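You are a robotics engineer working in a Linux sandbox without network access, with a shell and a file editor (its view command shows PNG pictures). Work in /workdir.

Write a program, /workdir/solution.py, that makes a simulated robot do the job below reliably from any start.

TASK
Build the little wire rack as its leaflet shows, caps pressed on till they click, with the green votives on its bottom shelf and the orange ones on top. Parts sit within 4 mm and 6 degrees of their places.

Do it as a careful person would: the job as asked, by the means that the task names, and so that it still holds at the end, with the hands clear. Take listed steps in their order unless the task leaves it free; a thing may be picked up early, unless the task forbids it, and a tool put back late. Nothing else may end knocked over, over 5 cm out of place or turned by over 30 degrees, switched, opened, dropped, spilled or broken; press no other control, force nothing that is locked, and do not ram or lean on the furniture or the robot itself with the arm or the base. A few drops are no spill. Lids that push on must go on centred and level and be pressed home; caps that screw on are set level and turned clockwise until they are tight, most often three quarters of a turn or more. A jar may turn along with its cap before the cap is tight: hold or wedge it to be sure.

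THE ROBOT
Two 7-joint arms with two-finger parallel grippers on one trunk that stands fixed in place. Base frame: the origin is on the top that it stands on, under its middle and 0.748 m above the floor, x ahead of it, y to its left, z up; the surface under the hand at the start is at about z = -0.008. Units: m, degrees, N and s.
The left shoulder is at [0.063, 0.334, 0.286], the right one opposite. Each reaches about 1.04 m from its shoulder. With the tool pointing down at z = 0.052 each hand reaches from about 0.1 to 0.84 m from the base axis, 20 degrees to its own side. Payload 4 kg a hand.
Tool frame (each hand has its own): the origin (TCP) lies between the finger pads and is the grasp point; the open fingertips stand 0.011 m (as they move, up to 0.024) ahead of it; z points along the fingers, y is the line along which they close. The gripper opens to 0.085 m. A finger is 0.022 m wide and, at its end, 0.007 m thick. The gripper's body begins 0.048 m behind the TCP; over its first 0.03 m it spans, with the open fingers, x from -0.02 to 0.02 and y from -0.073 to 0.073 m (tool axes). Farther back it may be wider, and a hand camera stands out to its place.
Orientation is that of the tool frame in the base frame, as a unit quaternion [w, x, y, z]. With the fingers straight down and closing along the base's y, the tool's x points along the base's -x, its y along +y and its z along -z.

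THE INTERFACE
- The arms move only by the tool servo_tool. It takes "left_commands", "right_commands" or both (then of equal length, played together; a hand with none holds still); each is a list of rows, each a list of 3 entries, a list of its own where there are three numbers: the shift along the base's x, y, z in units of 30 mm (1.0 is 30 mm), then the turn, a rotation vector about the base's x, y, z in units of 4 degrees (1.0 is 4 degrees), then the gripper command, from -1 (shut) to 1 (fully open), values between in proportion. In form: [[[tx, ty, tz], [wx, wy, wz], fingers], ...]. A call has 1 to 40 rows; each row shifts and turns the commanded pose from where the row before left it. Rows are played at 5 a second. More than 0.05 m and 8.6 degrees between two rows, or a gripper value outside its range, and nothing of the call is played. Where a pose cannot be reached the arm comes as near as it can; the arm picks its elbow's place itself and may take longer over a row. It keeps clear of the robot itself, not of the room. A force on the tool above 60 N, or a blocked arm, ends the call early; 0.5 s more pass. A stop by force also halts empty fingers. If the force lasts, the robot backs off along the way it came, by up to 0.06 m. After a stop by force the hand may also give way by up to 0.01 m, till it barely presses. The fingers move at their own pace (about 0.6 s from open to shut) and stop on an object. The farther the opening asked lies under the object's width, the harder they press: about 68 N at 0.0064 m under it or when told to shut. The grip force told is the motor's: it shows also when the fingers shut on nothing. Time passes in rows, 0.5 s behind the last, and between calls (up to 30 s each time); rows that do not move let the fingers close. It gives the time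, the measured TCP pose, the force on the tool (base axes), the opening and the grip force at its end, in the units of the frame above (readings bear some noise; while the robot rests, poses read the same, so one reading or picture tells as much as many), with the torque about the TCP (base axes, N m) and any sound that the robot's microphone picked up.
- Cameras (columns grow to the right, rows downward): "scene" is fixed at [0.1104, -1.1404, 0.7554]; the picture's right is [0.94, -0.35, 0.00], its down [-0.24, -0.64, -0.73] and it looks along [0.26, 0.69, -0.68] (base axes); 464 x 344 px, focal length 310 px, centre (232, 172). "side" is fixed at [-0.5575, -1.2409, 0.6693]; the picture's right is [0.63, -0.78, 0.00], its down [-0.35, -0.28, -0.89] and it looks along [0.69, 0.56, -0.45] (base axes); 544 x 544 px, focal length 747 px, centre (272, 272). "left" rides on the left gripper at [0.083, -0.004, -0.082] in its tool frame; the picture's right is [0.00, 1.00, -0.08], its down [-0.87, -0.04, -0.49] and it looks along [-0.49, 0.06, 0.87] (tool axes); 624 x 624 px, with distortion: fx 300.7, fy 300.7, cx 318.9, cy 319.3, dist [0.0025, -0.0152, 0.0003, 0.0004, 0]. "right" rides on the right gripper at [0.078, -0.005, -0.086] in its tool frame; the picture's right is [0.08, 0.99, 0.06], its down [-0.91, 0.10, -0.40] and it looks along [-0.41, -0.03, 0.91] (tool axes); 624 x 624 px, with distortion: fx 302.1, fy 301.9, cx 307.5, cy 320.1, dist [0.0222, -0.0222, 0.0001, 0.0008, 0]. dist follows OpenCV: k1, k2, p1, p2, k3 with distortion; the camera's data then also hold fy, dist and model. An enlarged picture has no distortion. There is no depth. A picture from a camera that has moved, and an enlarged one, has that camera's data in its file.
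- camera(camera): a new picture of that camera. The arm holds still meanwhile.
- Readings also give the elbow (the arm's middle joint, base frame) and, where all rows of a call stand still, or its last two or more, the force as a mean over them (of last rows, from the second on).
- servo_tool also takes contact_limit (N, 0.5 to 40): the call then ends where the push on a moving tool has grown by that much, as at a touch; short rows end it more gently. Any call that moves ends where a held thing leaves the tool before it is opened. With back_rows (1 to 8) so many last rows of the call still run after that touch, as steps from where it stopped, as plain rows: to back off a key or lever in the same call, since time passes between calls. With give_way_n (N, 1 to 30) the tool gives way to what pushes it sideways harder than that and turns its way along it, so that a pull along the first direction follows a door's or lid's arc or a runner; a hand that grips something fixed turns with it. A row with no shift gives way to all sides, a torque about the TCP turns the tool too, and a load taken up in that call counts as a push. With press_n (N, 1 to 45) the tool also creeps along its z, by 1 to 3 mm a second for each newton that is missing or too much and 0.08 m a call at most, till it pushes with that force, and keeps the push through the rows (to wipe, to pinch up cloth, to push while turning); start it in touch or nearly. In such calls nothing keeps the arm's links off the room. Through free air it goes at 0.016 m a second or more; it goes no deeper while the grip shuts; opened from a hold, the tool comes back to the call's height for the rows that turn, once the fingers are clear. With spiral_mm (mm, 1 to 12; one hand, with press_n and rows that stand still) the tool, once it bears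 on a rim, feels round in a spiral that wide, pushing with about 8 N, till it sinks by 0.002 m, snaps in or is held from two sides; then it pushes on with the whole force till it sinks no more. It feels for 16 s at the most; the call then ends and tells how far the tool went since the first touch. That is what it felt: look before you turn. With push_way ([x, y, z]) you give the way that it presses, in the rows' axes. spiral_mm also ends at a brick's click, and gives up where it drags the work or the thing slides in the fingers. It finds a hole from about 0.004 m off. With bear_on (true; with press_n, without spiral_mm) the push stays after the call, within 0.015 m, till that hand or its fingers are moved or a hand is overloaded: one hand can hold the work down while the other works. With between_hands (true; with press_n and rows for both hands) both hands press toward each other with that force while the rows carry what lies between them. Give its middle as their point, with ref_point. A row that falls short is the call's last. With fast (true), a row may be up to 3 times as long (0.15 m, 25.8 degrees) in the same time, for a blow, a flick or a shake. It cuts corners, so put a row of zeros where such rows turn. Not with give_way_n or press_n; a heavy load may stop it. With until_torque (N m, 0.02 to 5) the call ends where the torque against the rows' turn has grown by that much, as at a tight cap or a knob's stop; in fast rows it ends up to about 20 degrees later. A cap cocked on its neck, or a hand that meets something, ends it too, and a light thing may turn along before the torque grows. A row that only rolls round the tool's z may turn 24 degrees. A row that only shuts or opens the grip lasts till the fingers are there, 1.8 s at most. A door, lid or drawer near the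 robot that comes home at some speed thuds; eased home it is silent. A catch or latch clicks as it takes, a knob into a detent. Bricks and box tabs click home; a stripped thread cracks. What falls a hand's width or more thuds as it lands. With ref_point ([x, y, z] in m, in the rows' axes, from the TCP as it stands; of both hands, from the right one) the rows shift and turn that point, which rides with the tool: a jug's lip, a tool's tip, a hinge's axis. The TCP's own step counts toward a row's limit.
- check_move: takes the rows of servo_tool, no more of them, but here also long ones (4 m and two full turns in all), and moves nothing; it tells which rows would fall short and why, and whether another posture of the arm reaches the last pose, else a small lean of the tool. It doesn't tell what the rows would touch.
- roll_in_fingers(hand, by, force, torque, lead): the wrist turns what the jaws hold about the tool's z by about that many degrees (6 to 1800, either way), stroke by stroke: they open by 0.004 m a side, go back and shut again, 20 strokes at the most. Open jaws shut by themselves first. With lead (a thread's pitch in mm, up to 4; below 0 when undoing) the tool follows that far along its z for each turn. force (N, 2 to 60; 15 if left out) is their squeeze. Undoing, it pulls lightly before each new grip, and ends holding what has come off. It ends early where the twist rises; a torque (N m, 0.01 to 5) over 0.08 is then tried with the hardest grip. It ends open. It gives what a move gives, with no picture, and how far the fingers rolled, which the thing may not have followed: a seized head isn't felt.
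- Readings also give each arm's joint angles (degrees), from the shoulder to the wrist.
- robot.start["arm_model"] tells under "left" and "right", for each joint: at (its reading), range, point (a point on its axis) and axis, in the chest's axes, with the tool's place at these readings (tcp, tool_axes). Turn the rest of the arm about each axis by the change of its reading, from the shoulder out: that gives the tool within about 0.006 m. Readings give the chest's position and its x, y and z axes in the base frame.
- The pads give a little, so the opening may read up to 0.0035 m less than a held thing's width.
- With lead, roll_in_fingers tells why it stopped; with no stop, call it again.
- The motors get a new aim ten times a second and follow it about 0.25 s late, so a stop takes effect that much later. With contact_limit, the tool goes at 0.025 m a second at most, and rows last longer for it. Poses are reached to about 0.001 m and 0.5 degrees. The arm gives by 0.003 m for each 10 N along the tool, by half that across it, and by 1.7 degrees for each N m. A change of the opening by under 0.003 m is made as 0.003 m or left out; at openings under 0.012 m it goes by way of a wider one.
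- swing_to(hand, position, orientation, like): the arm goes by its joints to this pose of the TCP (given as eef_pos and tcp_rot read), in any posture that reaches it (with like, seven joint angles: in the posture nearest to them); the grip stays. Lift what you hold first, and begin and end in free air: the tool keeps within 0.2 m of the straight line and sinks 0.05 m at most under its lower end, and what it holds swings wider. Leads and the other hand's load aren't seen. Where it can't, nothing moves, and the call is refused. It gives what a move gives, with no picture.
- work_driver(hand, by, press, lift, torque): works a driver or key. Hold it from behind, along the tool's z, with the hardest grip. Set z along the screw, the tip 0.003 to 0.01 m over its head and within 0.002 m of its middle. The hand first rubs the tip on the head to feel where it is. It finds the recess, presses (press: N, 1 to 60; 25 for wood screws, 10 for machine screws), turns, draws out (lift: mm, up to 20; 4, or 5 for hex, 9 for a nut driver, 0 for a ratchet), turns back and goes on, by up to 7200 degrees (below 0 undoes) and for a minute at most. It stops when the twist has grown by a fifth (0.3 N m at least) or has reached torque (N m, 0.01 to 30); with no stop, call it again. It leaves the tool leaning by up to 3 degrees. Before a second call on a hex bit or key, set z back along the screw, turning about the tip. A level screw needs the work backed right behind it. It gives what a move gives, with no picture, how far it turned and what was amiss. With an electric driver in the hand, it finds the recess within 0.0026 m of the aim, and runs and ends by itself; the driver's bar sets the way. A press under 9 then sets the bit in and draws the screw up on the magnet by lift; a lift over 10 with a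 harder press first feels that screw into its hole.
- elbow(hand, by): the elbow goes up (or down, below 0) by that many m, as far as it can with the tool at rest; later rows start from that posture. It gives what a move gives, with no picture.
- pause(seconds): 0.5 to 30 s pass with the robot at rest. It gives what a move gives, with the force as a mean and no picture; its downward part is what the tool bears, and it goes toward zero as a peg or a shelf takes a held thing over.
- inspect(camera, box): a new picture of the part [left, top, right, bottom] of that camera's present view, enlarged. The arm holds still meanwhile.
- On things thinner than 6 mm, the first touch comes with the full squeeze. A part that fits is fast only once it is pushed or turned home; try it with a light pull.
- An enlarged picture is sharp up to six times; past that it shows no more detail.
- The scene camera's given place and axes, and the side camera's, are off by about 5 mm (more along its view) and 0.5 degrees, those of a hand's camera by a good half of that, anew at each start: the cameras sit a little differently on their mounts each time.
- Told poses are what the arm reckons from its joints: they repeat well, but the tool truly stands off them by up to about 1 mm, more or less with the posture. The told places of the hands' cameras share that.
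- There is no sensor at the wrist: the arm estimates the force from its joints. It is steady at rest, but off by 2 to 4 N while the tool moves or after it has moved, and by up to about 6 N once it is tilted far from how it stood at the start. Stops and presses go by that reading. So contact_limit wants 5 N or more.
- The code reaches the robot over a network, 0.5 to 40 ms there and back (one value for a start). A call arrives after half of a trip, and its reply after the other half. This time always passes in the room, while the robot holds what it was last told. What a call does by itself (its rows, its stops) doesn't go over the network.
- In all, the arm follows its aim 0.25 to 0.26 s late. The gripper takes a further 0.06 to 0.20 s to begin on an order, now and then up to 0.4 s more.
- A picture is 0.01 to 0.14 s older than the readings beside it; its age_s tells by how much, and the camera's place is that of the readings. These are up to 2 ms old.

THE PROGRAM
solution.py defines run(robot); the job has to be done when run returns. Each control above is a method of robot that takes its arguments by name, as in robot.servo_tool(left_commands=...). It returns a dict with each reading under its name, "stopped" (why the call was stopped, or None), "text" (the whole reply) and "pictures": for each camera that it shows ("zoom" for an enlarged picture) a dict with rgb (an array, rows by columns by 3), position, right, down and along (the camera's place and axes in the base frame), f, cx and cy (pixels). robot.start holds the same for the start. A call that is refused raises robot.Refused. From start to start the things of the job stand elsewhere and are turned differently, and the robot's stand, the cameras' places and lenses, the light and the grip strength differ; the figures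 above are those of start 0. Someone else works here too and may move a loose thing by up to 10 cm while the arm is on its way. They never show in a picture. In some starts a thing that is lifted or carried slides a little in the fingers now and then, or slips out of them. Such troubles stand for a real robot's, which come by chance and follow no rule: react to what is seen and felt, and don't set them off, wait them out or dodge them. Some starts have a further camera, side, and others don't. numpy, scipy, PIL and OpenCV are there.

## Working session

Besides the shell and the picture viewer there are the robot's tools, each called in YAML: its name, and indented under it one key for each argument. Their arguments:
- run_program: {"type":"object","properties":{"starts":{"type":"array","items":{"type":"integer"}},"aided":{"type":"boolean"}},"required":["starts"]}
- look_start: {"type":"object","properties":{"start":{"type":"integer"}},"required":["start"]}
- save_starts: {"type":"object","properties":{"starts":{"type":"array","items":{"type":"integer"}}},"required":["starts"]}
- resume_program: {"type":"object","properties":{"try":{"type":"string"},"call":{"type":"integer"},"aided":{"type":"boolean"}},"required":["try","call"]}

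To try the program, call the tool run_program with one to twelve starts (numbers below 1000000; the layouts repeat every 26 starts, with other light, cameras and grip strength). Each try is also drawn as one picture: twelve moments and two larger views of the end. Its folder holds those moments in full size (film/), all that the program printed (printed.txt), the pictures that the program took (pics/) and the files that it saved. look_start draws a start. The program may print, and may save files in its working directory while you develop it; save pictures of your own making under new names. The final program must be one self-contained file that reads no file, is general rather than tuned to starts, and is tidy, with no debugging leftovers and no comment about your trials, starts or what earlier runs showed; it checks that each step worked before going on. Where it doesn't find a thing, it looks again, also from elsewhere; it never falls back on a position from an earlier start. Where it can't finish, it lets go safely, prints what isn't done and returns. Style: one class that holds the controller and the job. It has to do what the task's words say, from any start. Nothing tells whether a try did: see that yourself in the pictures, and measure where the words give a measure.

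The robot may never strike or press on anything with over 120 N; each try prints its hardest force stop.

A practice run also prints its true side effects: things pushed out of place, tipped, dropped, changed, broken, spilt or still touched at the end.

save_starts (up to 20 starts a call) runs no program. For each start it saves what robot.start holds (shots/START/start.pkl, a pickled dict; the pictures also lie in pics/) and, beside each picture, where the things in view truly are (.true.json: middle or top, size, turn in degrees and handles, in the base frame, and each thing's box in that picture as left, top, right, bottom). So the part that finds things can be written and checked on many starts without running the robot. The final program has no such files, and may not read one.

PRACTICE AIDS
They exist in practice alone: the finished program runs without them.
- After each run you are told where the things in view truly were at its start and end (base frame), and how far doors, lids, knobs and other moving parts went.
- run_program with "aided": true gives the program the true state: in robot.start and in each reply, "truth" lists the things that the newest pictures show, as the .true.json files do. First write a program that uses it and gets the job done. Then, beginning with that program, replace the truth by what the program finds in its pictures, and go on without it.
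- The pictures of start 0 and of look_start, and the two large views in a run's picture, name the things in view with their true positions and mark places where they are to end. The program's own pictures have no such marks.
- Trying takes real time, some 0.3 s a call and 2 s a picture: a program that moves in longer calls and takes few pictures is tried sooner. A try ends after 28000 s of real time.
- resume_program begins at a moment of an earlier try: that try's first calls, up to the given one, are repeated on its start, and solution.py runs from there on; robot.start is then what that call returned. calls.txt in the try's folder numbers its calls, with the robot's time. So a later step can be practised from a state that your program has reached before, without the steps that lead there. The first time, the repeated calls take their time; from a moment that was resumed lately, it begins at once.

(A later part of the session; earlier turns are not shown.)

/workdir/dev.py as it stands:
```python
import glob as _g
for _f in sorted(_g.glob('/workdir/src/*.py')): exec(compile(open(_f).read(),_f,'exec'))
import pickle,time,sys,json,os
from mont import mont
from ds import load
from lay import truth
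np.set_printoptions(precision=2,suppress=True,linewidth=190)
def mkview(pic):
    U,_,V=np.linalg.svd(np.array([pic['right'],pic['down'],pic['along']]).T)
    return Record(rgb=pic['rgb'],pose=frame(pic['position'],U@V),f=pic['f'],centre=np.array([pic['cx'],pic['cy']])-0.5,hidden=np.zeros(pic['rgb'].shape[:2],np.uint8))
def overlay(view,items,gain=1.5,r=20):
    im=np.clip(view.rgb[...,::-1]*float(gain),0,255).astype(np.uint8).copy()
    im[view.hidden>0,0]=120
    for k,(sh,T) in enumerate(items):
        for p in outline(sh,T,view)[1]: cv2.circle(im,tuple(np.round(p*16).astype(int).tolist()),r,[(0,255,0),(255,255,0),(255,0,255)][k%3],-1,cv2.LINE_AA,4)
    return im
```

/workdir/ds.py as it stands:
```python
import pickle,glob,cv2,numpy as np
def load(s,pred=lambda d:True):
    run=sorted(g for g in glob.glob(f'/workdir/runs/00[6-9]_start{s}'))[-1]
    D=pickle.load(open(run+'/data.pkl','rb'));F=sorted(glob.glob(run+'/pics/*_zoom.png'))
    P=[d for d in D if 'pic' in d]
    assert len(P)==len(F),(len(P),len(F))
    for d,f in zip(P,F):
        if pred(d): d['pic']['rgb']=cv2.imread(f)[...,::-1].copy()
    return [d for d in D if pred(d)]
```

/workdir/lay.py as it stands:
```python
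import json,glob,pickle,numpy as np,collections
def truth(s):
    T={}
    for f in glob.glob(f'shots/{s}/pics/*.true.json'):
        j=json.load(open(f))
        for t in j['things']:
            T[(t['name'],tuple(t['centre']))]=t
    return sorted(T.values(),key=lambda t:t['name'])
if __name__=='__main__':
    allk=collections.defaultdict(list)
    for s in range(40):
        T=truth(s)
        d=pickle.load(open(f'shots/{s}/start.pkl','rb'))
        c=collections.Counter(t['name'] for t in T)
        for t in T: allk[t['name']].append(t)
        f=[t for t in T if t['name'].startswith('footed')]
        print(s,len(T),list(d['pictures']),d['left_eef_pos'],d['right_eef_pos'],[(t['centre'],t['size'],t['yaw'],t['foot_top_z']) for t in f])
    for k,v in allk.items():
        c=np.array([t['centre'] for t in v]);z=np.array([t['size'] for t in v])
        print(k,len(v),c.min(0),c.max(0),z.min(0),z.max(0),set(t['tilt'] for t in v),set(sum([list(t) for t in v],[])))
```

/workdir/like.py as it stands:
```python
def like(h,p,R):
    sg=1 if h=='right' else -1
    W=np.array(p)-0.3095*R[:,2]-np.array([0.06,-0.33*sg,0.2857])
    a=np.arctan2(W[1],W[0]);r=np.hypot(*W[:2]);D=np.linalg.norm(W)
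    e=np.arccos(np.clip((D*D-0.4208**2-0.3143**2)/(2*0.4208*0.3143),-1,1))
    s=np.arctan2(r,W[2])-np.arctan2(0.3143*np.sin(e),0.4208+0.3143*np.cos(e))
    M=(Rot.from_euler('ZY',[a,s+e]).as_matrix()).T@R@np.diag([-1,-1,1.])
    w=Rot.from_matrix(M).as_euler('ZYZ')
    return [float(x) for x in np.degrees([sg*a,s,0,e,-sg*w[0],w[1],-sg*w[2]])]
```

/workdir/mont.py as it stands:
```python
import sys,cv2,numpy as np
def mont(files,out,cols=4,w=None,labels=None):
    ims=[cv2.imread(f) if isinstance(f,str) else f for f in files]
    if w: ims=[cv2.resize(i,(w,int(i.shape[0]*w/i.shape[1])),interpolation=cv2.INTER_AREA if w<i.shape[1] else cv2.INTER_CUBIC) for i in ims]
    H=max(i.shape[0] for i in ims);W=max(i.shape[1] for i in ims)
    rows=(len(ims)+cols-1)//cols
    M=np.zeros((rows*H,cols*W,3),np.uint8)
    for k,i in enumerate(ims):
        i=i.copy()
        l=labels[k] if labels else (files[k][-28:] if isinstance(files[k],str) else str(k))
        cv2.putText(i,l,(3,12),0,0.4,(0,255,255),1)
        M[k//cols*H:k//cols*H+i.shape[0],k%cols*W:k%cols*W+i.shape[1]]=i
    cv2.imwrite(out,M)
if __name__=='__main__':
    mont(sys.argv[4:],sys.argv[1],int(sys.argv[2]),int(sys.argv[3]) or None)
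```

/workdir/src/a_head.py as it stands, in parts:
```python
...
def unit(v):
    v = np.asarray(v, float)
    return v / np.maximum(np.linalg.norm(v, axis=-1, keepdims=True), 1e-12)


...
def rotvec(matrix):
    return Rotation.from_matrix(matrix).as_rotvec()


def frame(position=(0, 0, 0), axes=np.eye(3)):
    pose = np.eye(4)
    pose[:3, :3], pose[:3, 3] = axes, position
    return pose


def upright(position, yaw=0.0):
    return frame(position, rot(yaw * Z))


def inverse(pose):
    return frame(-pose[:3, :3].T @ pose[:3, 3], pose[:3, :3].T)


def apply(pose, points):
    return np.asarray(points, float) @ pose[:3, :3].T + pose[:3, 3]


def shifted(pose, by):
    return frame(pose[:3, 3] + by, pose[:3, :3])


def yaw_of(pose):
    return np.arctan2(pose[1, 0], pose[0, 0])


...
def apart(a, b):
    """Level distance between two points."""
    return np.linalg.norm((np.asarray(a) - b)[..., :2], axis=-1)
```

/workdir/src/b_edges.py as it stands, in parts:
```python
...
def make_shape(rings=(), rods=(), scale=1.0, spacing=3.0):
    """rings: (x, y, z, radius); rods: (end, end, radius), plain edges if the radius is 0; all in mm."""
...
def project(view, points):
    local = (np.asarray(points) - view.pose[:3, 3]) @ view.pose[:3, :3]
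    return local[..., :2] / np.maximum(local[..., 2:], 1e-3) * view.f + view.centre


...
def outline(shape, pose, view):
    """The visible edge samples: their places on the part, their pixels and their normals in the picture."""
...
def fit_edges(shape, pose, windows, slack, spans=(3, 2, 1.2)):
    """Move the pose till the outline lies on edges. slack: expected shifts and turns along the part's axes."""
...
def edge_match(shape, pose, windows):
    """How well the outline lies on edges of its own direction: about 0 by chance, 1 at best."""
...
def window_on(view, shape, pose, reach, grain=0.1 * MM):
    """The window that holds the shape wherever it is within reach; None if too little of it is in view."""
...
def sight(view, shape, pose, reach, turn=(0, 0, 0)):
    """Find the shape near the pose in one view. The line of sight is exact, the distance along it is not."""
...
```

```bash
cd /workdir && cat >> src/b_edges.py <<'E'


def miss(sighting, point):
    """How far the point lies off the line of sight, as a vector."""
    way, gap = unit(sighting.point - sighting.eye), point - sighting.point
    return gap - (gap @ way) * way


def settle(pose, sightings, slack, basis=None, noise=0.15 * MM):
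    """The pose near the given one that explains the sightings. slack: shifts and turns in the basis frame."""
    basis = pose if basis is None else basis
    local = inverse(basis) @ pose

    def moved(step):
        return basis @ frame((step * slack)[:3], rot((step * slack)[3:])) @ local

    def misfit(step):
        placed, terms = moved(step), [step]
        for seen in sightings:
            point, ray = apply(placed, seen.offset), seen.point - seen.eye
            terms += [miss(seen, point) / noise, [(point - seen.point) @ ray / (0.012 * ray @ ray)]]
        return np.concatenate(terms)

    return moved(least_squares(misfit, np.zeros(6), loss="soft_l1", f_scale=2.0, xtol=1e-4).x)
E
cat > src/c_parts.py <<'E'


# ---------------------------------------------------------------- the kit
# Sizes are in mm for a kit of scale 1. A part's frame has its origin in the middle of its underside.

CORNERS = [(105, 56), (-105, 56), (-105, -56), (105, -56)]
SOCKETS = [(60, 62.8), (-60, 62.8), (-60, -62.8), (60, -62.8)]
COLLAR, FOOT, STUD, PIN = 14.0, 5.6, 15.4, 29.0
LONG, SHORT, CAP, VOTIVE, RAIL = 120.6, 92.5, 22.0, 50.0, 44.5


def upright_rod(low, high, radius, x=0):
    return (x, 0, low), (x, 0, high), radius


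def make_kit(scale):
    """The kinds of part. marks: the shapes by which one is seen, each with its place on the part."""
    def shape(rings=(), rods=()):
        return make_shape([(0, 0, *ring) for ring in rings], rods, scale, 1.5)

    def marks(item, places):
        return [Record(shape=item, offset=np.array(place) * scale * MM) for place in places]

    collar = shape([(0, 5.45), (0, 10), (-COLLAR, 10)], [upright_rod(-COLLAR, 0, 10)])
    socket = shape([(0, 5.43), (0, 3.55), (-1.27, 2.33)])
    stud = shape([(STUD, 3), (0, 4.5), (0, 10), (-COLLAR, 10), (-COLLAR - FOOT, 10.9)],
                 [upright_rod(0, STUD - 1.5, 4.5), upright_rod(-COLLAR, 0, 10), upright_rod(-COLLAR - FOOT, -COLLAR, 10.9)])
    head = shape([(PIN, 3), (PIN - 1.5, 4.5), (0, 4.5), (0, 8)], [upright_rod(0, PIN - 1.5, 4.5), upright_rod(-25, 0, 8)])
    heel = shape([(0, 8)], [upright_rod(0, 45, 8)])
    cap = shape([(CAP - 2.5, 10.4), (0, 10.4)], [upright_rod(0, CAP - 2.5, 10.4)])
    rim = shape([(0, 22), (0, 19.9)])

    def rail_end(side):
        bend = [(side * 8 * (np.cos(a) - 1), 0, 8 * (np.sin(a) - 1)) for a in np.linspace(0, np.pi / 2, 5)]
        return shape(rods=[upright_rod(-30, -8, 2), (bend[-1], (-side * 32, 0, 0), 2),
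                           ((-side * 3, 0, -14.2), (-side * 32, 0, -14.2), 1.5),
                           *((a, b, 2) for a, b in zip(bend, bend[1:]))])

    def post(length):
        return Record(marks=marks(head, [(0, 0, length - PIN)]) + marks(heel, [(0, 0, 0)]))

    kit = {
        "footed shelf": Record(marks=marks(stud, [(x, y, FOOT + COLLAR) for x, y in CORNERS])),
        "shelf": Record(marks=marks(collar, [(x, y, COLLAR) for x, y in CORNERS])
                        + marks(socket, [(x, y, COLLAR) for x, y in SOCKETS])),
        "long post": post(LONG),
        "short post": post(SHORT),
        "cap": Record(marks=marks(cap, [(0, 0, 0)])),
        "rail": Record(marks=[marks(rail_end(side), [(60 * side, 0, RAIL - 2)])[0] for side in (1, -1)]),
        "green votive": Record(marks=marks(rim, [(0, 0, VOTIVE)])),
        "orange votive": Record(marks=marks(rim, [(0, 0, VOTIVE)])),
    }
    for name, kind in kit.items():
        kind.name = name
    return kit


def pad_edges(side):
    """The edges of one open finger pad that the hand camera sees, in the tool frame (mm)."""
    face, inner, outer = side * 42.6, side * 44.1, side * 49.13
    return [((-11, face, 7), (-11, face, -25), 0), ((-7, face, 11), (7, face, 11), 0),
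            ((11, inner, 7), (11, inner, -25), 0), ((11, outer, 7), (11, outer, -25), 0),
            ((11, side * 44.6, -26.5), (11, side * 48.6, -26.5), 0), ((10, inner, 8.9), (10, side * 48.1, 8.9), 0)]


def find_tool(views):
    """Where the tool truly is, from views of its two open pads that are posed in the told tool frame."""
    sightings = []
    for view, side in zip(views, (1, -1)):
        middle = np.array([5, 45 * side, -5])
        pad = make_shape(rods=[(a - middle, b - middle, 0) for a, b, _ in pad_edges(side)], spacing=1)
        sightings.append(sight(view, pad, frame(middle * MM), 10 * MM))
        sightings[-1].offset = middle * MM
    pose = settle(frame(), sightings, [10 * MM] * 3 + [0] * 3)
    pads = make_shape(rods=pad_edges(1) + pad_edges(-1), spacing=0.8)
    windows = [window_on(view, pads, pose, 2 * MM) for view in views]
    pose = fit_edges(pads, pose, windows, [3 * MM] * 3 + [0.3 * DEG] * 3, (8, 5, 3, 2, 1.2, 1.2))
    return pose, edge_match(pads, pose, windows)
E
cat > t0.py <<'E'
import sys,time
sys.path.insert(0,'/workdir')
from scipy.spatial.transform import Rotation as Rot
exec(open('/workdir/like.py').read())
np.set_printoptions(precision=2,suppress=True,linewidth=200)
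LOG=open('log.txt','w',buffering=1)
def log(*a): print(*a,file=LOG)
def down(yaw,tilt=0): return rot(yaw*Z)@rot(tilt*Y)@np.diag([1.,-1,-1])
def p6(T): return np.r_[T[:3,3]/MM,rotvec(T[:3,:3])/DEG]
class C:
    def __init__(s,robot):
        s.r=robot;s.st=dict(robot.start);s.open={'left':.085,'right':.085};s.told={};s.mount={};s.lens={};s.tool={};s.n=0
        s.upd()
        for h in s.open:
            c=robot.start['pictures'][h];s.lens[h]=c;s.told[h]=s.mount[h]=inverse(s.tool[h])@s.campose(c)
    def upd(s):
        for h in s.open:
            q=s.st[h+'_tcp_rot'];s.tool[h]=frame(s.st[h+'_eef_pos'],Rot.from_quat([*q[1:],q[0]]).as_matrix())
    def campose(s,c):
        U,_,V=np.linalg.svd(np.array([c['right'],c['down'],c['along']]).T);return frame(c['position'],U@V)
    def call(s,name,h,**k):
        r=getattr(s.r,name)(**k);s.st.update(r);s.upd()
        extra={k:v for k,v in r.items() if not k.startswith(('left','right','chest','text','pictures','truth','clock')) and v}
        log(name,r['clock'],np.array(r[h+'_eef_pos'])/MM,'F',r[h+'_ft_force'],'T',r[h+'_torque'],'w',r[h+'_gripper_width'],r[h+'_finger_force'],extra)
        s.last=r;return r
    def cal(s,h):
        V=[s.zoom(h,apply(s.tool[h],[.003,sg*.045,-.005]),.03) for sg in (1,-1)]
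        for v in V: v.pose=s.told[h]
        T,m=find_tool(V);s.mount[h]=inverse(T)@s.told[h];log('cal',h,m,p6(T))
    def zoom(s,h,P,half):
        c=s.lens[h];d=apply(inverse(s.tool[h]@s.mount[h]),P);u,v=np.array([c['cx'],c['cy']])+c['f']*d[:2]/d[2];r=int(np.clip(half*c['f']/d[2],52,312))
        if d[2]<.02 or min(u,v)<10 or max(u,v)>614: return
        u=int(np.clip(u,r,624-r));v=int(np.clip(v,r,624-r))
        p=s.r.inspect(camera=h,box=[u-r,v-r,u+r,v+r])['pictures']['zoom'];s.tool[h]=s.campose(p)@inverse(s.told[h])
        return Record(rgb=p['rgb'],pose=s.tool[h]@s.mount[h],f=p['f'],centre=np.array([p['cx'],p['cy']])-.5,hidden=np.zeros((624,624),np.uint8))
    def swing(s,h,T):
        q=Rot.from_matrix(T[:3,:3]).as_quat()
        s.call('swing_to',h,hand=h,position=T[:3,3].tolist(),orientation=[q[3],*q[:3]],like=like(h,T[:3,3],T[:3,:3]));s.call('pause',h,seconds=.5)
    def move(s,h,T=None,w=None,step=.03,rest=2,**k):
        A=s.tool[h];T=A if T is None else T
        if w is not None: s.open[h]=w
        g=s.open[h]/.0425-1;d=T[:3,3]-A[:3,3];rv=rotvec(T[:3,:3]@A[:3,:3].T)/DEG
        n=int(max(1,np.ceil(np.linalg.norm(d)/step),np.ceil(np.linalg.norm(rv)/5)))
        rows=[[(d/n/.03).tolist(),(rv/n/4).tolist(),g]]*n+[[[0,0,0],[0,0,0],g]]*rest
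        return s.call('servo_tool',h,**{h+'_commands':rows},**k)
    def measure(s,h,kind,pose,reach,slack,basis=None,tag='',marks=None):
        S=[]
        for m in (marks or kind.marks):
            P=pose@frame(m.offset);v=s.zoom(h,apply(P,m.shape.at.mean(0)),.03+reach)
            g=v and sight(v,m.shape,P,reach)
            if not g: continue
            g.offset=m.offset
            im=np.clip(v.rgb[...,::-1]*1.5,0,255).astype(np.uint8).copy()
            for p in outline(m.shape,g.pose,v)[1]: cv2.circle(im,tuple(np.round(p*16).astype(int).tolist()),16,(0,255,0),-1,cv2.LINE_AA,4)
            s.n+=1;cv2.imwrite(f'o{s.n:03d}_{tag}_{g.match:.2f}.jpg',im)
            if g.match>.3: S.append(g)
        T=settle(pose,S,slack,basis)
        log('  measure',tag,s.n,np.array([g.match for g in S]),'d',p6(inverse(pose)@T),'miss',np.array([np.linalg.norm(miss(g,apply(T,g.offset)))/MM for g in S]),'depth',np.array([(apply(T,g.offset)-g.point)@unit(g.point-g.eye)/MM for g in S]))
        return T
E
cat > t1.py <<'E'
def run(robot):
    c=C(robot);h='right';s=1.029;k=s*MM;kit=make_kit(s);tz=-.0075
    c.cal(h)
    c.swing('left',frame([.3,.5,.42],down(np.pi+.6)))
    flat=[5*MM,5*MM,3*MM,.1*DEG,.1*DEG,3*DEG];stand=[5*MM,5*MM,.5*MM,.1*DEG,.1*DEG,0]
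    def over(T,z=.40): return frame([*T[:2,3],z],T[:3,:3])
    def fly(T):
        c.move(h,over(c.tool[h]));c.swing(h,over(T));c.move(h,T)
    base=upright([.325,-.4,tz],-85*DEG)
    fly(frame([.325,-.4,.2],down(np.pi+.2)))
    base=c.measure(h,kit['footed shelf'],base,.006,flat,tag='base');tz=base[2,3];log('table',tz)
    def post(name,xy,L,goal):
        P=upright([*xy,tz+14.5*k]);R=down(np.arctan2(xy[1]+.33,xy[0]-.06)+np.pi*.9)
        G=lambda P:frame(apply(P,[0,0,(L-PIN+3)*k+.024]),R)
        c.move(h,w=.04);fly(shifted(G(P),.07*Z));P=c.measure(h,kit[name],P,.005,stand,tag='post')
        c.move(h,shifted(G(P),.04*Z),w=.018);c.move(h,G(P),step=.004,contact_limit=8)
        c.move(h,w=0);hold=inverse(c.tool[h])@P
        c.move(h,shifted(c.tool[h],.03*Z),step=.005)
        hs=[3*MM,.5*MM,1*MM,.5*DEG,3*DEG,0]
        c.measure(h,kit[name],c.tool[h]@hold,.004,hs,c.tool[h],tag='held')
        goal=frame(goal,P[:3,:3]);fly(shifted(goal@inverse(hold),.06*Z))
        hold=inverse(c.tool[h])@c.measure(h,kit[name],c.tool[h]@hold,.004,hs,c.tool[h],tag='held')
        return hold,goal
    pins=[]
    for i,xy in enumerate([(.447,-.518),(.493,-.422),(.454,-.39),(.516,-.52)]):
        m=kit['footed shelf'].marks[i];g=apply(base,m.offset)
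        if apart(g,[.06,-.33,0])<.2: log('near',g)
        hold,goal=post('long post',xy,LONG,g)
        base=c.measure(h,kit['footed shelf'],base,.004,[3*MM,3*MM,.5*MM,.1*DEG,.1*DEG,1*DEG],tag='stud')
        goal=frame(apply(base,m.offset),goal[:3,:3]);T=goal@inverse(hold)
        c.move(h,shifted(T,.021*Z));c.move(h,shifted(T,.02*Z));c.zoom(h,goal[:3,3]+.015*Z,.02)
        r=c.move(h,shifted(T,-.003*Z),step=.001,contact_limit=6);log('left to go',(c.tool[h][:3,3]-T[:3,3])/MM)
        if i==0: log(r['text'])
        c.move(h,w=.03);c.move(h,shifted(c.tool[h],.05*Z))
        pins.append(c.measure(h,kit['long post'],goal,.005,[3*MM,3*MM,.5*MM,2*DEG,2*DEG,0],tag='placed'))
    # shelf
    S=upright([.121,-.68,tz],-176*DEG);end=np.array([-105,0,0])*k
    G=lambda S:frame(apply(S,end)+.025*Z,down(yaw_of(S)-np.pi/2))
    fly(shifted(G(S),.15*Z));S=c.measure(h,kit['shelf'],S,.006,flat,tag='shelf')
    c.move(h,shifted(G(S),.025*Z),w=.018);c.move(h,G(S),step=.002,contact_limit=8);c.r.camera(camera=h)
    c.move(h,w=0);hold=inverse(c.tool[h])@S;c.move(h,shifted(c.tool[h],.06*Z),step=.005);c.r.camera(camera=h)
    hs=[3*MM,1*MM,2*MM,5*DEG,3*DEG,1*DEG]
    c.measure(h,kit['shelf'],c.tool[h]@hold,.012,hs,c.tool[h],tag='heldshelf');c.call('pause',h,seconds=10)
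    hold=inverse(c.tool[h])@c.measure(h,kit['shelf'],c.tool[h]@hold,.012,hs,c.tool[h],tag='heldshelf')
    goal=base@upright([0,0,(FOOT+COLLAR+LONG-PIN)*k],np.pi)
    fly(shifted(goal@inverse(hold),.07*Z));c.r.camera(camera=h)
    hold=inverse(c.tool[h])@c.measure(h,kit['shelf'],c.tool[h]@hold,.012,hs,c.tool[h],tag='heldshelf')
    for p in pins: c.measure(h,kit['long post'],p,.005,stand,tag='pin',marks=kit['long post'].marks[:1])
    T=goal@inverse(hold);c.move(h,shifted(T,.036*Z));c.move(h,shifted(T,.035*Z));c.r.camera(camera=h)
    r=c.move(h,shifted(T,-.002*Z),step=.001,contact_limit=6);log('left to go',(c.tool[h][:3,3]-T[:3,3])/MM)
    c.move(h,w=.02);c.move(h,shifted(c.tool[h],.12*Z));c.r.camera(camera=h)
    c.measure(h,kit['shelf'],goal,.008,[3*MM]*3+[3*DEG]*3,tag='placedshelf')
E
cat src/*.py t0.py t1.py > solution.py; python -c "import ast;ast.parse(open('solution.py').read())"
```

```text
(no output)
```

run_program:
  starts: [0]
  aided: true

```text
start 0: the program crashed; ended at 170 s after 119 calls; force stops 0; side effects: rack post03 is still touched; picture: runs/009_start0/film.png
truly, at the start (base frame, m): footed wire shelf middle [0.325, -0.4, 0.01], turned -85.0 degrees; long post middle [0.447, -0.518, 0.069], turned 174.0 degrees; long post middle [0.493, -0.422, 0.069], turned -81.0 degrees; long post middle [0.454, -0.39, 0.069], turned 118.0 degrees; long post middle [0.516, -0.52, 0.069], turned -43.0 degrees; small wire shelf middle [0.275, -0.14, 0.0], turned -95.0 degrees; short post middle [0.492, -0.5, 0.055], turned 35.0 degrees; short post middle [0.495, -0.382, 0.055], turned 157.0 degrees; short post middle [0.462, -0.347, 0.055], turned 19.0 degrees; short post middle [0.458, -0.559, 0.055], turned -69.0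 degrees; small wire shelf middle [0.121, -0.68, 0.0], turned -176.0 degrees; guard rail middle [0.542, -0.696, 0.019], turned 90.0 degrees; guard rail middle [0.501, -0.695, 0.019], turned 90.0 degrees; green votive middle [0.492, -0.092, 0.018], turned -81.0 degrees; green votive middle [0.481, -0.231, 0.018], turned -120.0 degrees; orange votive middle [0.401, -0.202, 0.018], turned -160.0 degrees
truly, at the end (base frame, m): footed wire shelf middle [0.325, -0.401, 0.01], turned -85.0 degrees; long post middle [0.391, -0.504, 0.075], turned 175.0 degrees; long post middle [0.374, -0.289, 0.075], turned -80.0 degrees; long post middle [0.259, -0.298, 0.075], turned 117.0 degrees; long post middle [0.516, -0.521, 0.34], turned -43.0 degrees; small wire shelf middle [0.275, -0.14, 0.0], turned -95.0 degrees; short post middle [0.492, -0.5, 0.055], turned 35.0 degrees; short post middle [0.495, -0.382, 0.055], turned 157.0 degrees; short post middle [0.462, -0.347, 0.055], turned 19.0 degrees; short post middle [0.458, -0.559, 0.055], turned -69.0 degrees; small wire shelf middle [0.121, -0.68, 0.0], turned -176.0 degrees; guard rail middle [0.542, -0.696, 0.019], turned 90.0 degrees; guard rail middle [0.501, -0.695, 0.019], turned 90.0 degrees; green votive middle [0.492, -0.092, 0.018], turned -81.0 degrees; green votive middle [0.481, -0.231, 0.018], turned -120.0 degrees; orange votive middle [0.401, -0.202, 0.018], turned -160.0 degrees
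Traceback (most recent call last):
  File "solution.py", line 462, in run
    hold,goal=post('long post',xy,LONG,g)
              ~~~~^^^^^^^^^^^^^^^^^^^^^^^
  File "solution.py", line 455, in post
    goal=frame(goal,P[:3,:3]);fly(shifted(goal@inverse(hold),.06*Z))
                              ~~~^^^^^^^^^^^^^^^^^^^^^^^^^^^^^^^^^^^
  File "solution.py", line 442, in fly
    c.move(h,over(c.tool[h]));c.swing(h,over(T));c.move(h,T)
                              ~~~~~~~^^^^^^^^^^^
  File "solution.py", line 413, in swing
    s.call('swing_to',h,hand=h,position=T[:3,3].tolist(),orientation=[q[3],*q[:3]],like=like(h,T[:3,3],T[:3,:3]));s.call('pause',h,seconds=.5)
    ~~~~~~^^^^^^^^^^^^^^^^^^^^^^^^^^^^^^^^^^^^^^^^^^^^^^^^^^^^^^^^^^^^^^^^^^^^^^^^^^^^^^^^^^^^^^^^^^^^^^^^^^^^^^^
  File "solution.py", line 397, in call
    r=getattr(s.r,name)(**k);s.st.update(r);s.upd()
Refused: it found no way there; nothing moved
```

```bash
cd /workdir && sed -i 's/00\[6-9\]/00[6-8]/' ds.py && head -48 runs/009_start0/log.txt | cut -c1-330; grep -E "measure|left to" runs/009_start0/log.txt | tail -14; python mont.py v/a.png 6 312 $(ls runs/009_start0/o*.jpg | head -18)
```

```text
cal right 0.9307011691006747 [-1.4   2.26  1.24 -0.03 -0.1  -0.07]
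swing_to 17.1 [300.2 500.4 419.5] F [0.2, -1.4, -1.9] T [0.14, 0.08, -0.03] w 0.0851 0.0 {}
pause 18.1 [300.2 500.4 419.6] F [0.1, -1.4, -1.8] T [0.13, 0.06, -0.05] w 0.0851 0.0 {}
servo_tool 19.8 [ 414.9 -502.7  400. ] F [1.0, -1.1, 1.4] T [0.15, 0.17, 0.04] w 0.0851 0.1 {}
swing_to 22.7 [ 325.  -399.5  399.7] F [0.4, -0.9, 2.4] T [0.24, 0.08, 0.13] w 0.0851 0.1 {}
pause 23.7 [ 325.3 -399.7  399.7] F [0.4, -1.0, 2.4] T [0.26, 0.06, 0.13] w 0.0851 0.0 {}
servo_tool 26.0 [ 324.7 -399.8  200.3] F [-0.1, -1.1, 3.3] T [0.17, 0.08, 0.1] w 0.0851 0.1 {}
  measure base 4 [0.53 0.68 0.82 0.79] d [ 0.32  1.21 -0.07  0.02 -0.03 -0.39] miss [0.07 0.04 0.02 0.05] depth [-0.83 -0.72 -0.25 -0.92]
table -0.0075745639927608565
servo_tool 27.9 [ 324.9 -399.8  200.5] F [0.0, -1.1, 3.4] T [0.18, 0.08, 0.1] w 0.0395 0.1 {}
servo_tool 30.2 [ 324.7 -400.3  399.8] F [1.5, -0.7, 1.0] T [0.14, 0.31, 0.05] w 0.0395 0.2 {}
swing_to 46.8 [ 446.9 -517.5  399.7] F [1.0, -1.3, 1.1] T [0.27, 0.27, 0.05] w 0.0395 0.2 {}
pause 47.8 [ 446.9 -517.5  399.7] F [1.0, -1.3, 1.1] T [0.29, 0.26, 0.04] w 0.0395 0.0 {}
servo_tool 50.1 [ 446.8 -518.9  199.5] F [-0.9, -0.3, 2.0] T [0.06, -0.2, 0.18] w 0.0395 0.1 {}
  measure post 6 [0.78 0.74] d [ 0.64 -0.35  0.05 -0.01  0.04  0.  ] miss [0.05 0.05] depth [-0.11 -0.32]
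servo_tool 51.6 [ 447.5 -517.9  168. ] F [0.0, -1.5, 2.3] T [0.27, 0.12, 0.11] w 0.0177 0.0 {}
servo_tool 54.6 [ 447.7 -518.2  129.4] F [-0.6, 0.3, 1.8] T [-0.05, -0.05, 0.17] w 0.0177 0.1 {}
servo_tool 56.1 [ 447.8 -518.3  129.5] F [-0.4, 0.2, 2.0] T [-0.04, -0.07, 0.17] w 0.0091 67.3 {}
servo_tool 58.2 [ 447.7 -517.7  159.4] F [-1.3, -1.0, 0.3] T [0.19, -0.23, 0.03] w 0.0091 67.7 {}
  measure held 8 [0.42 0.83] d [-0.19 -0.54 -0.06  0.09  0.15 -0.  ] miss [0.04 0.01] depth [ 0.36 -1.12]
servo_tool 61.1 [ 447.5 -518.2  400.3] F [1.8, 0.1, 1.4] T [0.1, 0.24, 0.16] w 0.0091 67.6 {}
swing_to 62.3 [ 392.3 -503.1  400. ] F [1.7, -2.2, 1.2] T [0.6, 0.3, 0.19] w 0.0091 67.5 {}
pause 63.4 [ 392.7 -503.2  399.8] F [1.8, -2.2, 1.6] T [0.5, 0.29, 0.17] w 0.0091 67.6 {}
servo_tool 65.7 [ 392.3 -503.1  195.1] F [-1.2, -1.3, 0.9] T [0.28, -0.19, 0.24] w 0.0091 67.8 {}
  measure held 10 [0.43 0.91] d [-0.1  -0.17 -0.25  0.01  0.04 -0.  ] miss [0.02 0.  ] depth [-0.19 -0.95]
  measure stud 13 [0.64 0.69 0.69] d [ 0.24 -0.58 -0.22 -0.   -0.01  0.02] miss [0.01 0.02 0.01] depth [ 0.02 -0.73 -0.61]
servo_tool 67.4 [ 391.5 -503.1  155.8] F [-1.7, -0.9, -0.2] T [0.18, -0.19, 0.18] w 0.0091 67.8 {}
servo_tool 68.6 [ 392.6 -503.6  155.2] F [-0.7, -0.1, 1.2] T [0.09, -0.12, 0.13] w 0.0091 67.6 {}
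servo_tool 73.8 [ 392.3 -503.4  135.8] F [1.4, -0.3, 1.7] T [0.11, 0.42, 0.19] w 0.0091 67.7 {'stopped': "stopped in row 23 (right hand): the force on the tool changed by as much as was asked; the commanded pose now lies on the row's line, as far along as the tool got", 'stopped in row 23 (right hand)': "the force on the tool ch
left to go [ 0.29 -0.12  0.98]
clock: 73.8
left_eef_pos: [0.3002, 0.5004, 0.4196]
left_tcp_rot: [0.0, -0.294, 0.956, 0.002]
left_ft_force: [0.3, -1.3, -1.8]
left_torque: [0.12, 0.09, -0.03]
left_gripper_width: 0.0851
left_finger_force: 0.1
left_joint angles: [-88.1, -2.4, -49.3, 87.3, -1.6, 94.1, -175.4]
left_elbow: [0.0521, 0.3079, 0.7061]
right_eef_pos: [0.3923, -0.5034, 0.1358]
right_tcp_rot: [0.0, 0.373, 0.928, -0.001]
right_ft_force: [1.4, -0.3, 1.7]
right_torque: [0.11, 0.42, 0.19]
right_gripper_width: 0.0091
right_finger_force: 67.7
right_joint angles: [-28.2, 22.4, -0.7, 114.5, 0.5, 43.1, 163.3]
right_elbow: [0.1989, -0.4097, 0.6751]
right joints allow a turn about the tool's z of: [360.0, -80.0]
  measure post 17 [0.76 0.69] d [ 0.47 -0.35  0.06 -0.03  0.06  0.  ] miss [0.1 0.1] depth [ 0.04 -1.58]
  measure held 19 [0.41 0.83] d [-0.16 -0.2  -0.32  0.31  0.19  0.  ] miss [0.07 0.02] depth [-0.38 -0.4 ]
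  measure held 21 [0.41 0.63] d [-0.19 -0.25 -0.09  0.15  0.01  0.  ] miss [0.07 0.02] depth [ 0.48 -1.07]
  measure stud 25 [0.37 0.8  0.79 0.62] d [-0.26 -0.11  0.19 -0.05  0.01 -0.03] miss [0.08 0.06 0.03 0.09] depth [-2.72  0.05 -0.32 -0.23]
left to go [ 0.47 -0.59  1.05]
  measure placed 27 [0.8  0.78] d [ 0.7  -1.18  0.1   0.06  0.14  0.  ] miss [0. 0.] depth [1.12 0.89]
  measure post 29 [0.81 0.79] d [ 0.95 -0.76  0.04 -0.03  0.04  0.  ] miss [0.07 0.07] depth [ 0.03 -0.76]
  measure held 31 [0.42 0.75] d [-0.05  0.49 -0.11  0.14  0.11  0.  ] miss [0.02 0.  ] depth [-0.08 -1.05]
  measure held 33 [0.4  0.67] d [ 0.24  0.58 -0.08  0.15 -0.04  0.  ] miss [0.02 0.  ] depth [-0.21 -0.44]
  measure stud 37 [0.37 0.84 0.68] d [ 1.42  0.25  0.13 -0.   -0.01 -0.08] miss [0.02 0.03 0.02] depth [-0.11 -0.63 -0.76]
left to go [0.65 0.77 0.85]
  measure placed 39 [0.76 0.79] d [ 0.45 -0.46  0.06 -0.01  0.11  0.  ] miss [0. 0.] depth [0.68 0.61]
  measure post 41 [0.71 0.56] d [ 0.23 -1.15  0.04 -0.03  0.07  0.  ] miss [0.11 0.11] depth [ 0.29 -3.21]
  measure held 43 [0.44 0.54] d [-0.14 -0.04 -0.24  0.1   0.29 -0.  ] miss [0.02 0.01] depth [ 0.03 -2.71]
```

View /workdir/v/a.png

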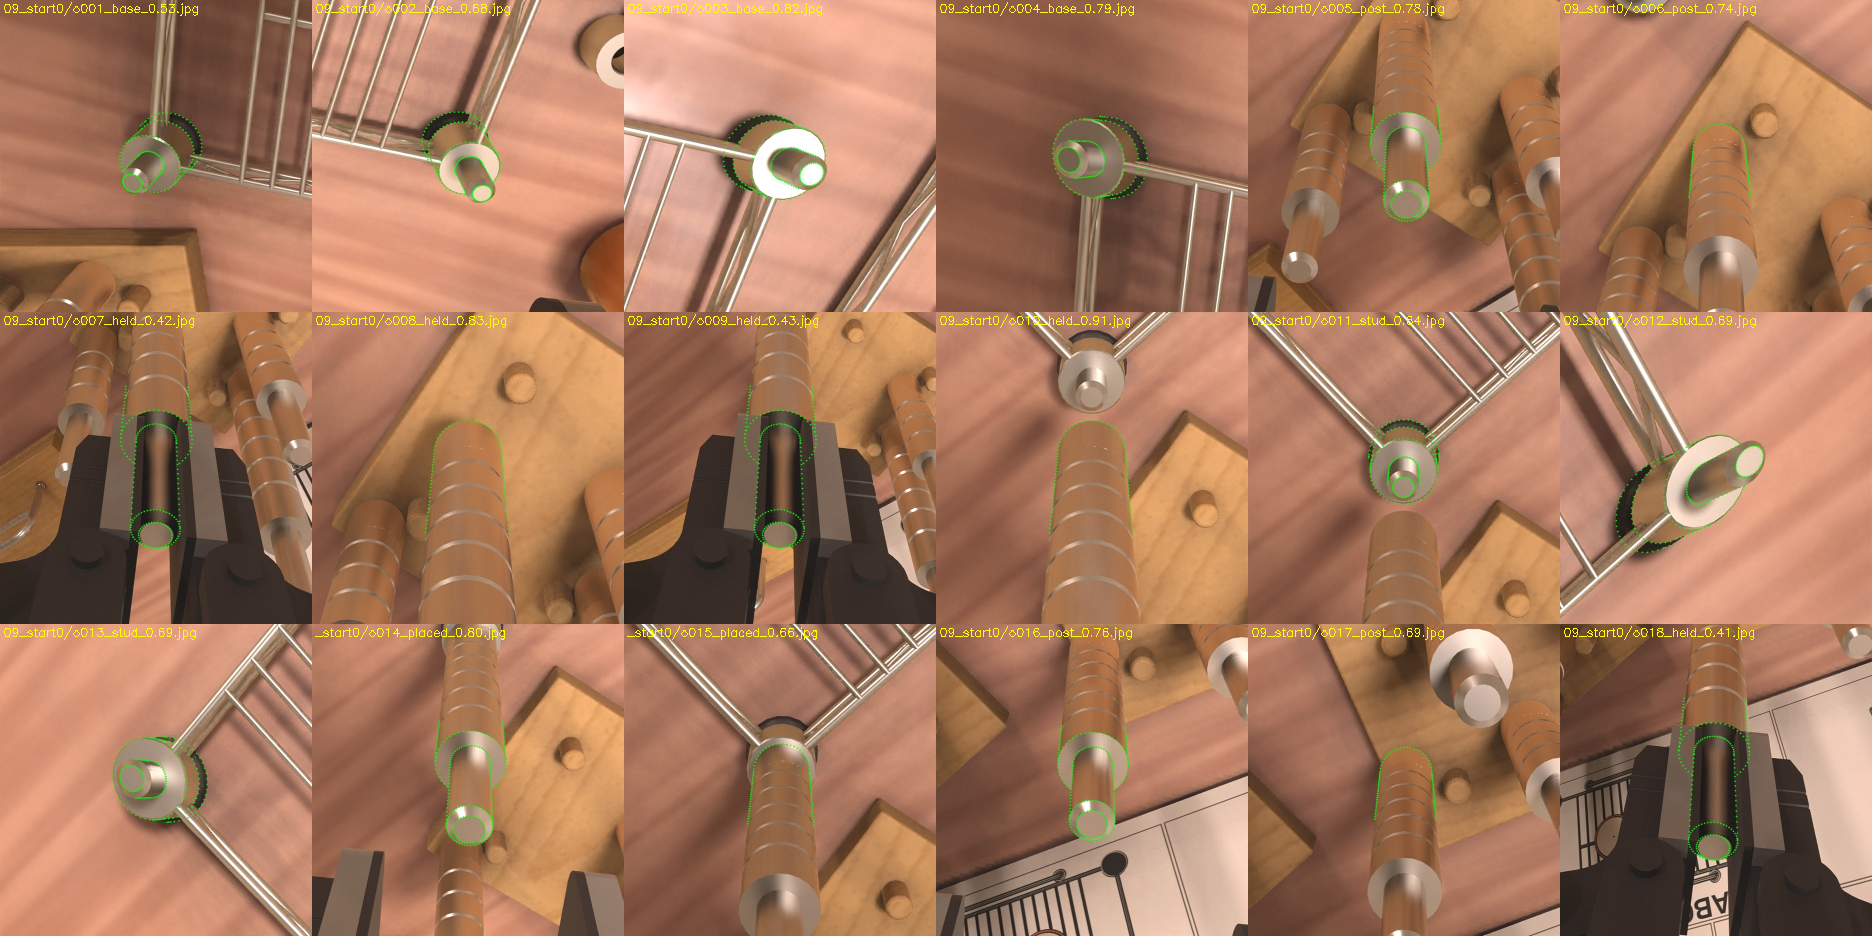

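```bash
cd /workdir && python - <<'E'
from dev import *
# caps of start 0 from survey: dark blobs in ortho
D=load(0,lambda d:d['tag'][0]=='survey')
xs=np.arange(0,.8,.001);ys=np.arange(-.9,.1,.001);G=np.stack([*np.meshgrid(xs,ys,indexing='ij'),np.full((len(xs),len(ys)),.003)],-1)
A=[]
for d in D[::1]:
    v=mkview(d['pic']);p=project(v,G).astype(np.float32);A.append(cv2.remap(v.rgb.max(2),p[...,0],p[...,1],1,borderValue=0))
M=np.max(A,0);n,l,st,c=cv2.connectedComponentsWithStats(((M<62)&(M>0)).astype(np.uint8))
for a,b in zip(st,c):
    if 100<a[4]<900: print(a,b[1]/1000,b[0]/1000-.9)
E
```

```text
[883   0  33  16 333] 0.005168168168168168 -0.002813813813813848
[913   5  40  48 310] 0.03436774193548387 0.033551612903225725
[859  29  32  28 220] 0.04367727272727273 -0.026695454545454633
[426 175  19  21 213] 0.1846525821596244 -0.46653521126760567
[540 175  19  22 144] 0.18529166666666666 -0.35250000000000004
[176 340  23  20 293] 0.34964505119453926 -0.7148634812286689
[  0 535  34   5 112] 0.5369285714285714 -0.8832410714285714
[204 629  27  23 416] 0.6393052884615384 -0.6833750000000001
[ 75 755  60   3 130] 0.7558923076923076 -0.7946461538461539
```

```bash
cd /workdir && cat > t1.py <<'E'
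def run(robot):
    c=C(robot);h='right';s=1.029;k=s*MM;kit=make_kit(s);tz=-.0075
    c.cal(h)
    c.swing('left',frame([.3,.5,.42],down(np.pi)))
    flat=[5*MM,5*MM,3*MM,.1*DEG,.1*DEG,3*DEG];stand=[5*MM,5*MM,.5*MM,.1*DEG,.1*DEG,0]
    def over(T,z=.40):
        d=T[:2,3]-(.06,-.33);d*=min(1,.56/np.linalg.norm(d));return frame([*(d+(.06,-.33)),z],T[:3,:3])
    def fly(T):
        c.move(h,over(c.tool[h]));c.swing(h,over(T));c.move(h,T)
    az=lambda p:np.arctan2(p[1]+.33,p[0]-.06)
    def insert(T,d,lim=6,**kw):
        c.move(h,shifted(T,(d+.012)*Z));c.move(h,shifted(T,(d+.004)*Z));log('err',(c.tool[h][:3,3]-T[:3,3])/MM)
        r=c.move(h,shifted(T,-.003*Z),step=.0012,contact_limit=lim);log('left to go',(c.tool[h][:3,3]-T[:3,3])/MM)
    base=upright([.325,-.4,tz],-85*DEG)
    fly(frame([.325,-.4,.2],down(2)))
    base=c.measure(h,kit['footed shelf'],base,.006,flat,tag='base');tz=base[2,3];log('table',tz)
    def small(name,xy,z0,tip,w,goal,d,lim=6,close=0):
        P=upright([*xy,tz+z0*k]);R=down(az(xy)+2.2)
        G=lambda P:frame(apply(P,[0,0,tip*k+.024]),R)
        c.move(h,w=w+.02);fly(shifted(G(P),.07*Z));P=c.measure(h,kit[name],P,.008,stand,tag=name[-4:])
        c.move(h,shifted(G(P),.04*Z),w=w);c.move(h,G(P),step=.004,contact_limit=8)
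        c.move(h,w=close);hold=inverse(c.tool[h])@P
        c.move(h,shifted(c.tool[h],.03*Z),step=.005)
        hs=[3*MM,.5*MM,1*MM,.5*DEG,3*DEG,0]
        goal=upright(goal,az(goal)-az(xy));fly(shifted(goal@inverse(hold),.06*Z))
        hold=inverse(c.tool[h])@c.measure(h,kit[name],c.tool[h]@hold,.004,hs,c.tool[h],tag='held')
        insert(goal@inverse(hold),d,lim)
        if name=='cap':
            r=c.move(h,shifted(c.tool[h],-.02*Z),step=.001,contact_limit=40);log(r['text'][-300:])
        c.move(h,w=w+.006);c.move(h,shifted(c.tool[h],.05*Z))
        return c.measure(h,kit[name],goal,.008,[3*MM,3*MM,.5*MM,2*DEG,2*DEG,0] if name!='cap' else [.3*MM,.3*MM,5*MM,0,0,0],tag='placed')
    def shelf(S,e,flip,z,turn):
        end=np.array([e*105,0,0])*k
        G=lambda S:frame(apply(S,end)+.025*Z,down(yaw_of(S)+flip*np.pi/2))
        fly(shifted(G(S),.15*Z));S=c.measure(h,kit['shelf'],S,.006,flat,tag='shelf')
        c.move(h,shifted(G(S),.025*Z),w=.018);c.move(h,G(S),step=.002,contact_limit=8);c.r.camera(camera=h)
        c.move(h,w=0);hold=inverse(c.tool[h])@S;c.move(h,shifted(c.tool[h],.06*Z),step=.005);c.r.camera(camera=h)
        hs=[3*MM,1*MM,2*MM,5*DEG,3*DEG,1*DEG]
        c.measure(h,kit['shelf'],c.tool[h]@hold,.012,hs,c.tool[h],tag='heldshelf');c.call('pause',h,seconds=10)
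        hold=inverse(c.tool[h])@c.measure(h,kit['shelf'],c.tool[h]@hold,.012,hs,c.tool[h],tag='heldshelf')
        goal=base@upright([0,0,z*k],turn)
        fly(shifted(goal@inverse(hold),.07*Z));c.r.camera(camera=h)
        hold=inverse(c.tool[h])@c.measure(h,kit['shelf'],c.tool[h]@hold,.012,hs,c.tool[h],tag='heldshelf')
        insert(goal@inverse(hold),.03)
        c.move(h,w=.02);c.move(h,shifted(c.tool[h],.12*Z));c.r.camera(camera=h)
        return c.measure(h,kit['shelf'],goal,.008,[3*MM]*3+[3*DEG]*3,tag='placedshelf')
    z=FOOT+COLLAR
    for xy,cn in zip([(.447,-.518),(.493,-.422),(.454,-.39),(.516,-.52)],CORNERS): small('long post',xy,14.5,LONG-PIN+3,.018,apply(base,np.array([*cn,z])*k),.016)
    small('green votive',(.481,-.231),0,25,.06,apply(base,np.array([36,0,z])*k),.002,close=.042)
    z+=LONG-PIN
    S=shelf(upright([.121,-.68,tz],-176*DEG),-1,1,z,np.pi);z+=COLLAR
    for xy,cn in zip([(.492,-.5),(.495,-.382),(.462,-.347),(.458,-.559)],CORNERS): small('short post',xy,14.5,SHORT-PIN+3,.018,apply(S,np.array([*cn,COLLAR])*k),.016)
    z+=SHORT-PIN
    S=shelf(upright([.275,-.14,tz],-95*DEG),-1,1,z,0)
    for xy,cn in zip([(.3496,-.715),(.639,-.683)],CORNERS): small('cap',xy,0,8,.034,apply(S,np.array([*cn,COLLAR])*k),.016)
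    for xy,side in zip([(.542,-.696),(.501,-.695)],(1,-1)):
        P=upright([*xy,tz+4*k],np.pi/2);G=lambda P:frame(apply(P,[0,0,23*k+.024]),down(yaw_of(P)+np.pi))
        fly(shifted(G(P),.07*Z));P=c.measure(h,kit['rail'],P,.005,[5*MM,5*MM,.5*MM,.1*DEG,.1*DEG,3*DEG],tag='rail')
        c.move(h,shifted(G(P),.035*Z),w=.018);c.move(h,G(P),step=.004,contact_limit=8)
        c.move(h,w=0);hold=inverse(c.tool[h])@P;c.move(h,shifted(c.tool[h],.03*Z),step=.005)
        goal=S@upright(np.array([0,62.8*side,COLLAR-10])*k);fly(shifted(goal@inverse(hold),.05*Z))
        hold=inverse(c.tool[h])@c.measure(h,kit['rail'],c.tool[h]@hold,.004,[3*MM,.5*MM,1*MM,.2*DEG,1*DEG,1*DEG],c.tool[h],tag='heldrail')
        S=c.measure(h,kit['shelf'],S,.004,[3*MM,3*MM,.5*MM,.1*DEG,.1*DEG,1*DEG],tag='sock');c.r.camera(camera=h)
        goal=S@upright(np.array([0,62.8*side,COLLAR-10])*k)
        insert(goal@inverse(hold),.011);c.move(h,w=.02);c.move(h,shifted(c.tool[h],.05*Z))
        c.measure(h,kit['rail'],goal,.008,[1*MM,1*MM,5*MM,2*DEG,2*DEG,1*DEG],tag='placedrail')
    c.move(h,over(c.tool[h]))
E
cat src/*.py t0.py t1.py > solution.py; python -c "import ast;ast.parse(open('solution.py').read())"
```

```text
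(no output)
```

run_program:
  starts: [0]
  aided: true

```text
start 0: the program ran to its end; ended at 673 s after 430 calls; force stops 0; side effects: none; picture: runs/010_start0/film.png
truly, at the start (base frame, m): footed wire shelf middle [0.325, -0.4, 0.01], turned -85.0 degrees; long post middle [0.447, -0.518, 0.069], turned 174.0 degrees; long post middle [0.493, -0.422, 0.069], turned -81.0 degrees; long post middle [0.454, -0.39, 0.069], turned 118.0 degrees; long post middle [0.516, -0.52, 0.069], turned -43.0 degrees; small wire shelf middle [0.275, -0.14, 0.0], turned -95.0 degrees; short post middle [0.492, -0.5, 0.055], turned 35.0 degrees; short post middle [0.495, -0.382, 0.055], turned 157.0 degrees; short post middle [0.462, -0.347, 0.055], turned 19.0 degrees; short post middle [0.458, -0.559, 0.055], turned -69.0 degrees; small wire shelf middle [0.121, -0.68, 0.0], turned -176.0 degrees; guard rail middle [0.542, -0.696, 0.019], turned 90.0 degrees; guard rail middle [0.501, -0.695, 0.019], turned 90.0 degrees; green votive middle [0.492, -0.092, 0.018], turned -81.0 degrees; green votive middle [0.481, -0.231, 0.018], turned -120.0 degrees; orange votive middle [0.401, -0.202, 0.018], turned -160.0 degrees
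truly, at the end (base frame, m): footed wire shelf middle [0.325, -0.4, 0.01], turned -85.0 degrees; long post middle [0.391, -0.503, 0.075], turned 173.0 degrees; long post middle [0.374, -0.288, 0.075], turned -61.0 degrees; long post middle [0.259, -0.297, 0.075], turned 135.0 degrees; long post middle [0.276, -0.512, 0.075], turned -60.0 degrees; small wire shelf middle [0.325, -0.4, 0.195], turned -85.0 degrees; short post middle [0.259, -0.298, 0.17], turned 65.0 degrees; short post middle [0.277, -0.513, 0.17], turned 124.0 degrees; short post middle [0.392, -0.504, 0.17], turned -7.0 degrees; short post middle [0.374, -0.288, 0.17], turned -32.0 degrees; small wire shelf middle [0.325, -0.4, 0.115], turned 95.0 degrees; guard rail middle [0.387, -0.394, 0.219], turned -88.0 degrees; guard rail middle [0.258, -0.408, 0.207], turned -89.0 degrees; green votive middle [0.492, -0.092, 0.018], turned -81.0 degrees; green votive middle [0.328, -0.437, 0.039], turned -155.0 degrees; orange votive middle [0.401, -0.202, 0.018], turned -160.0 degrees
```

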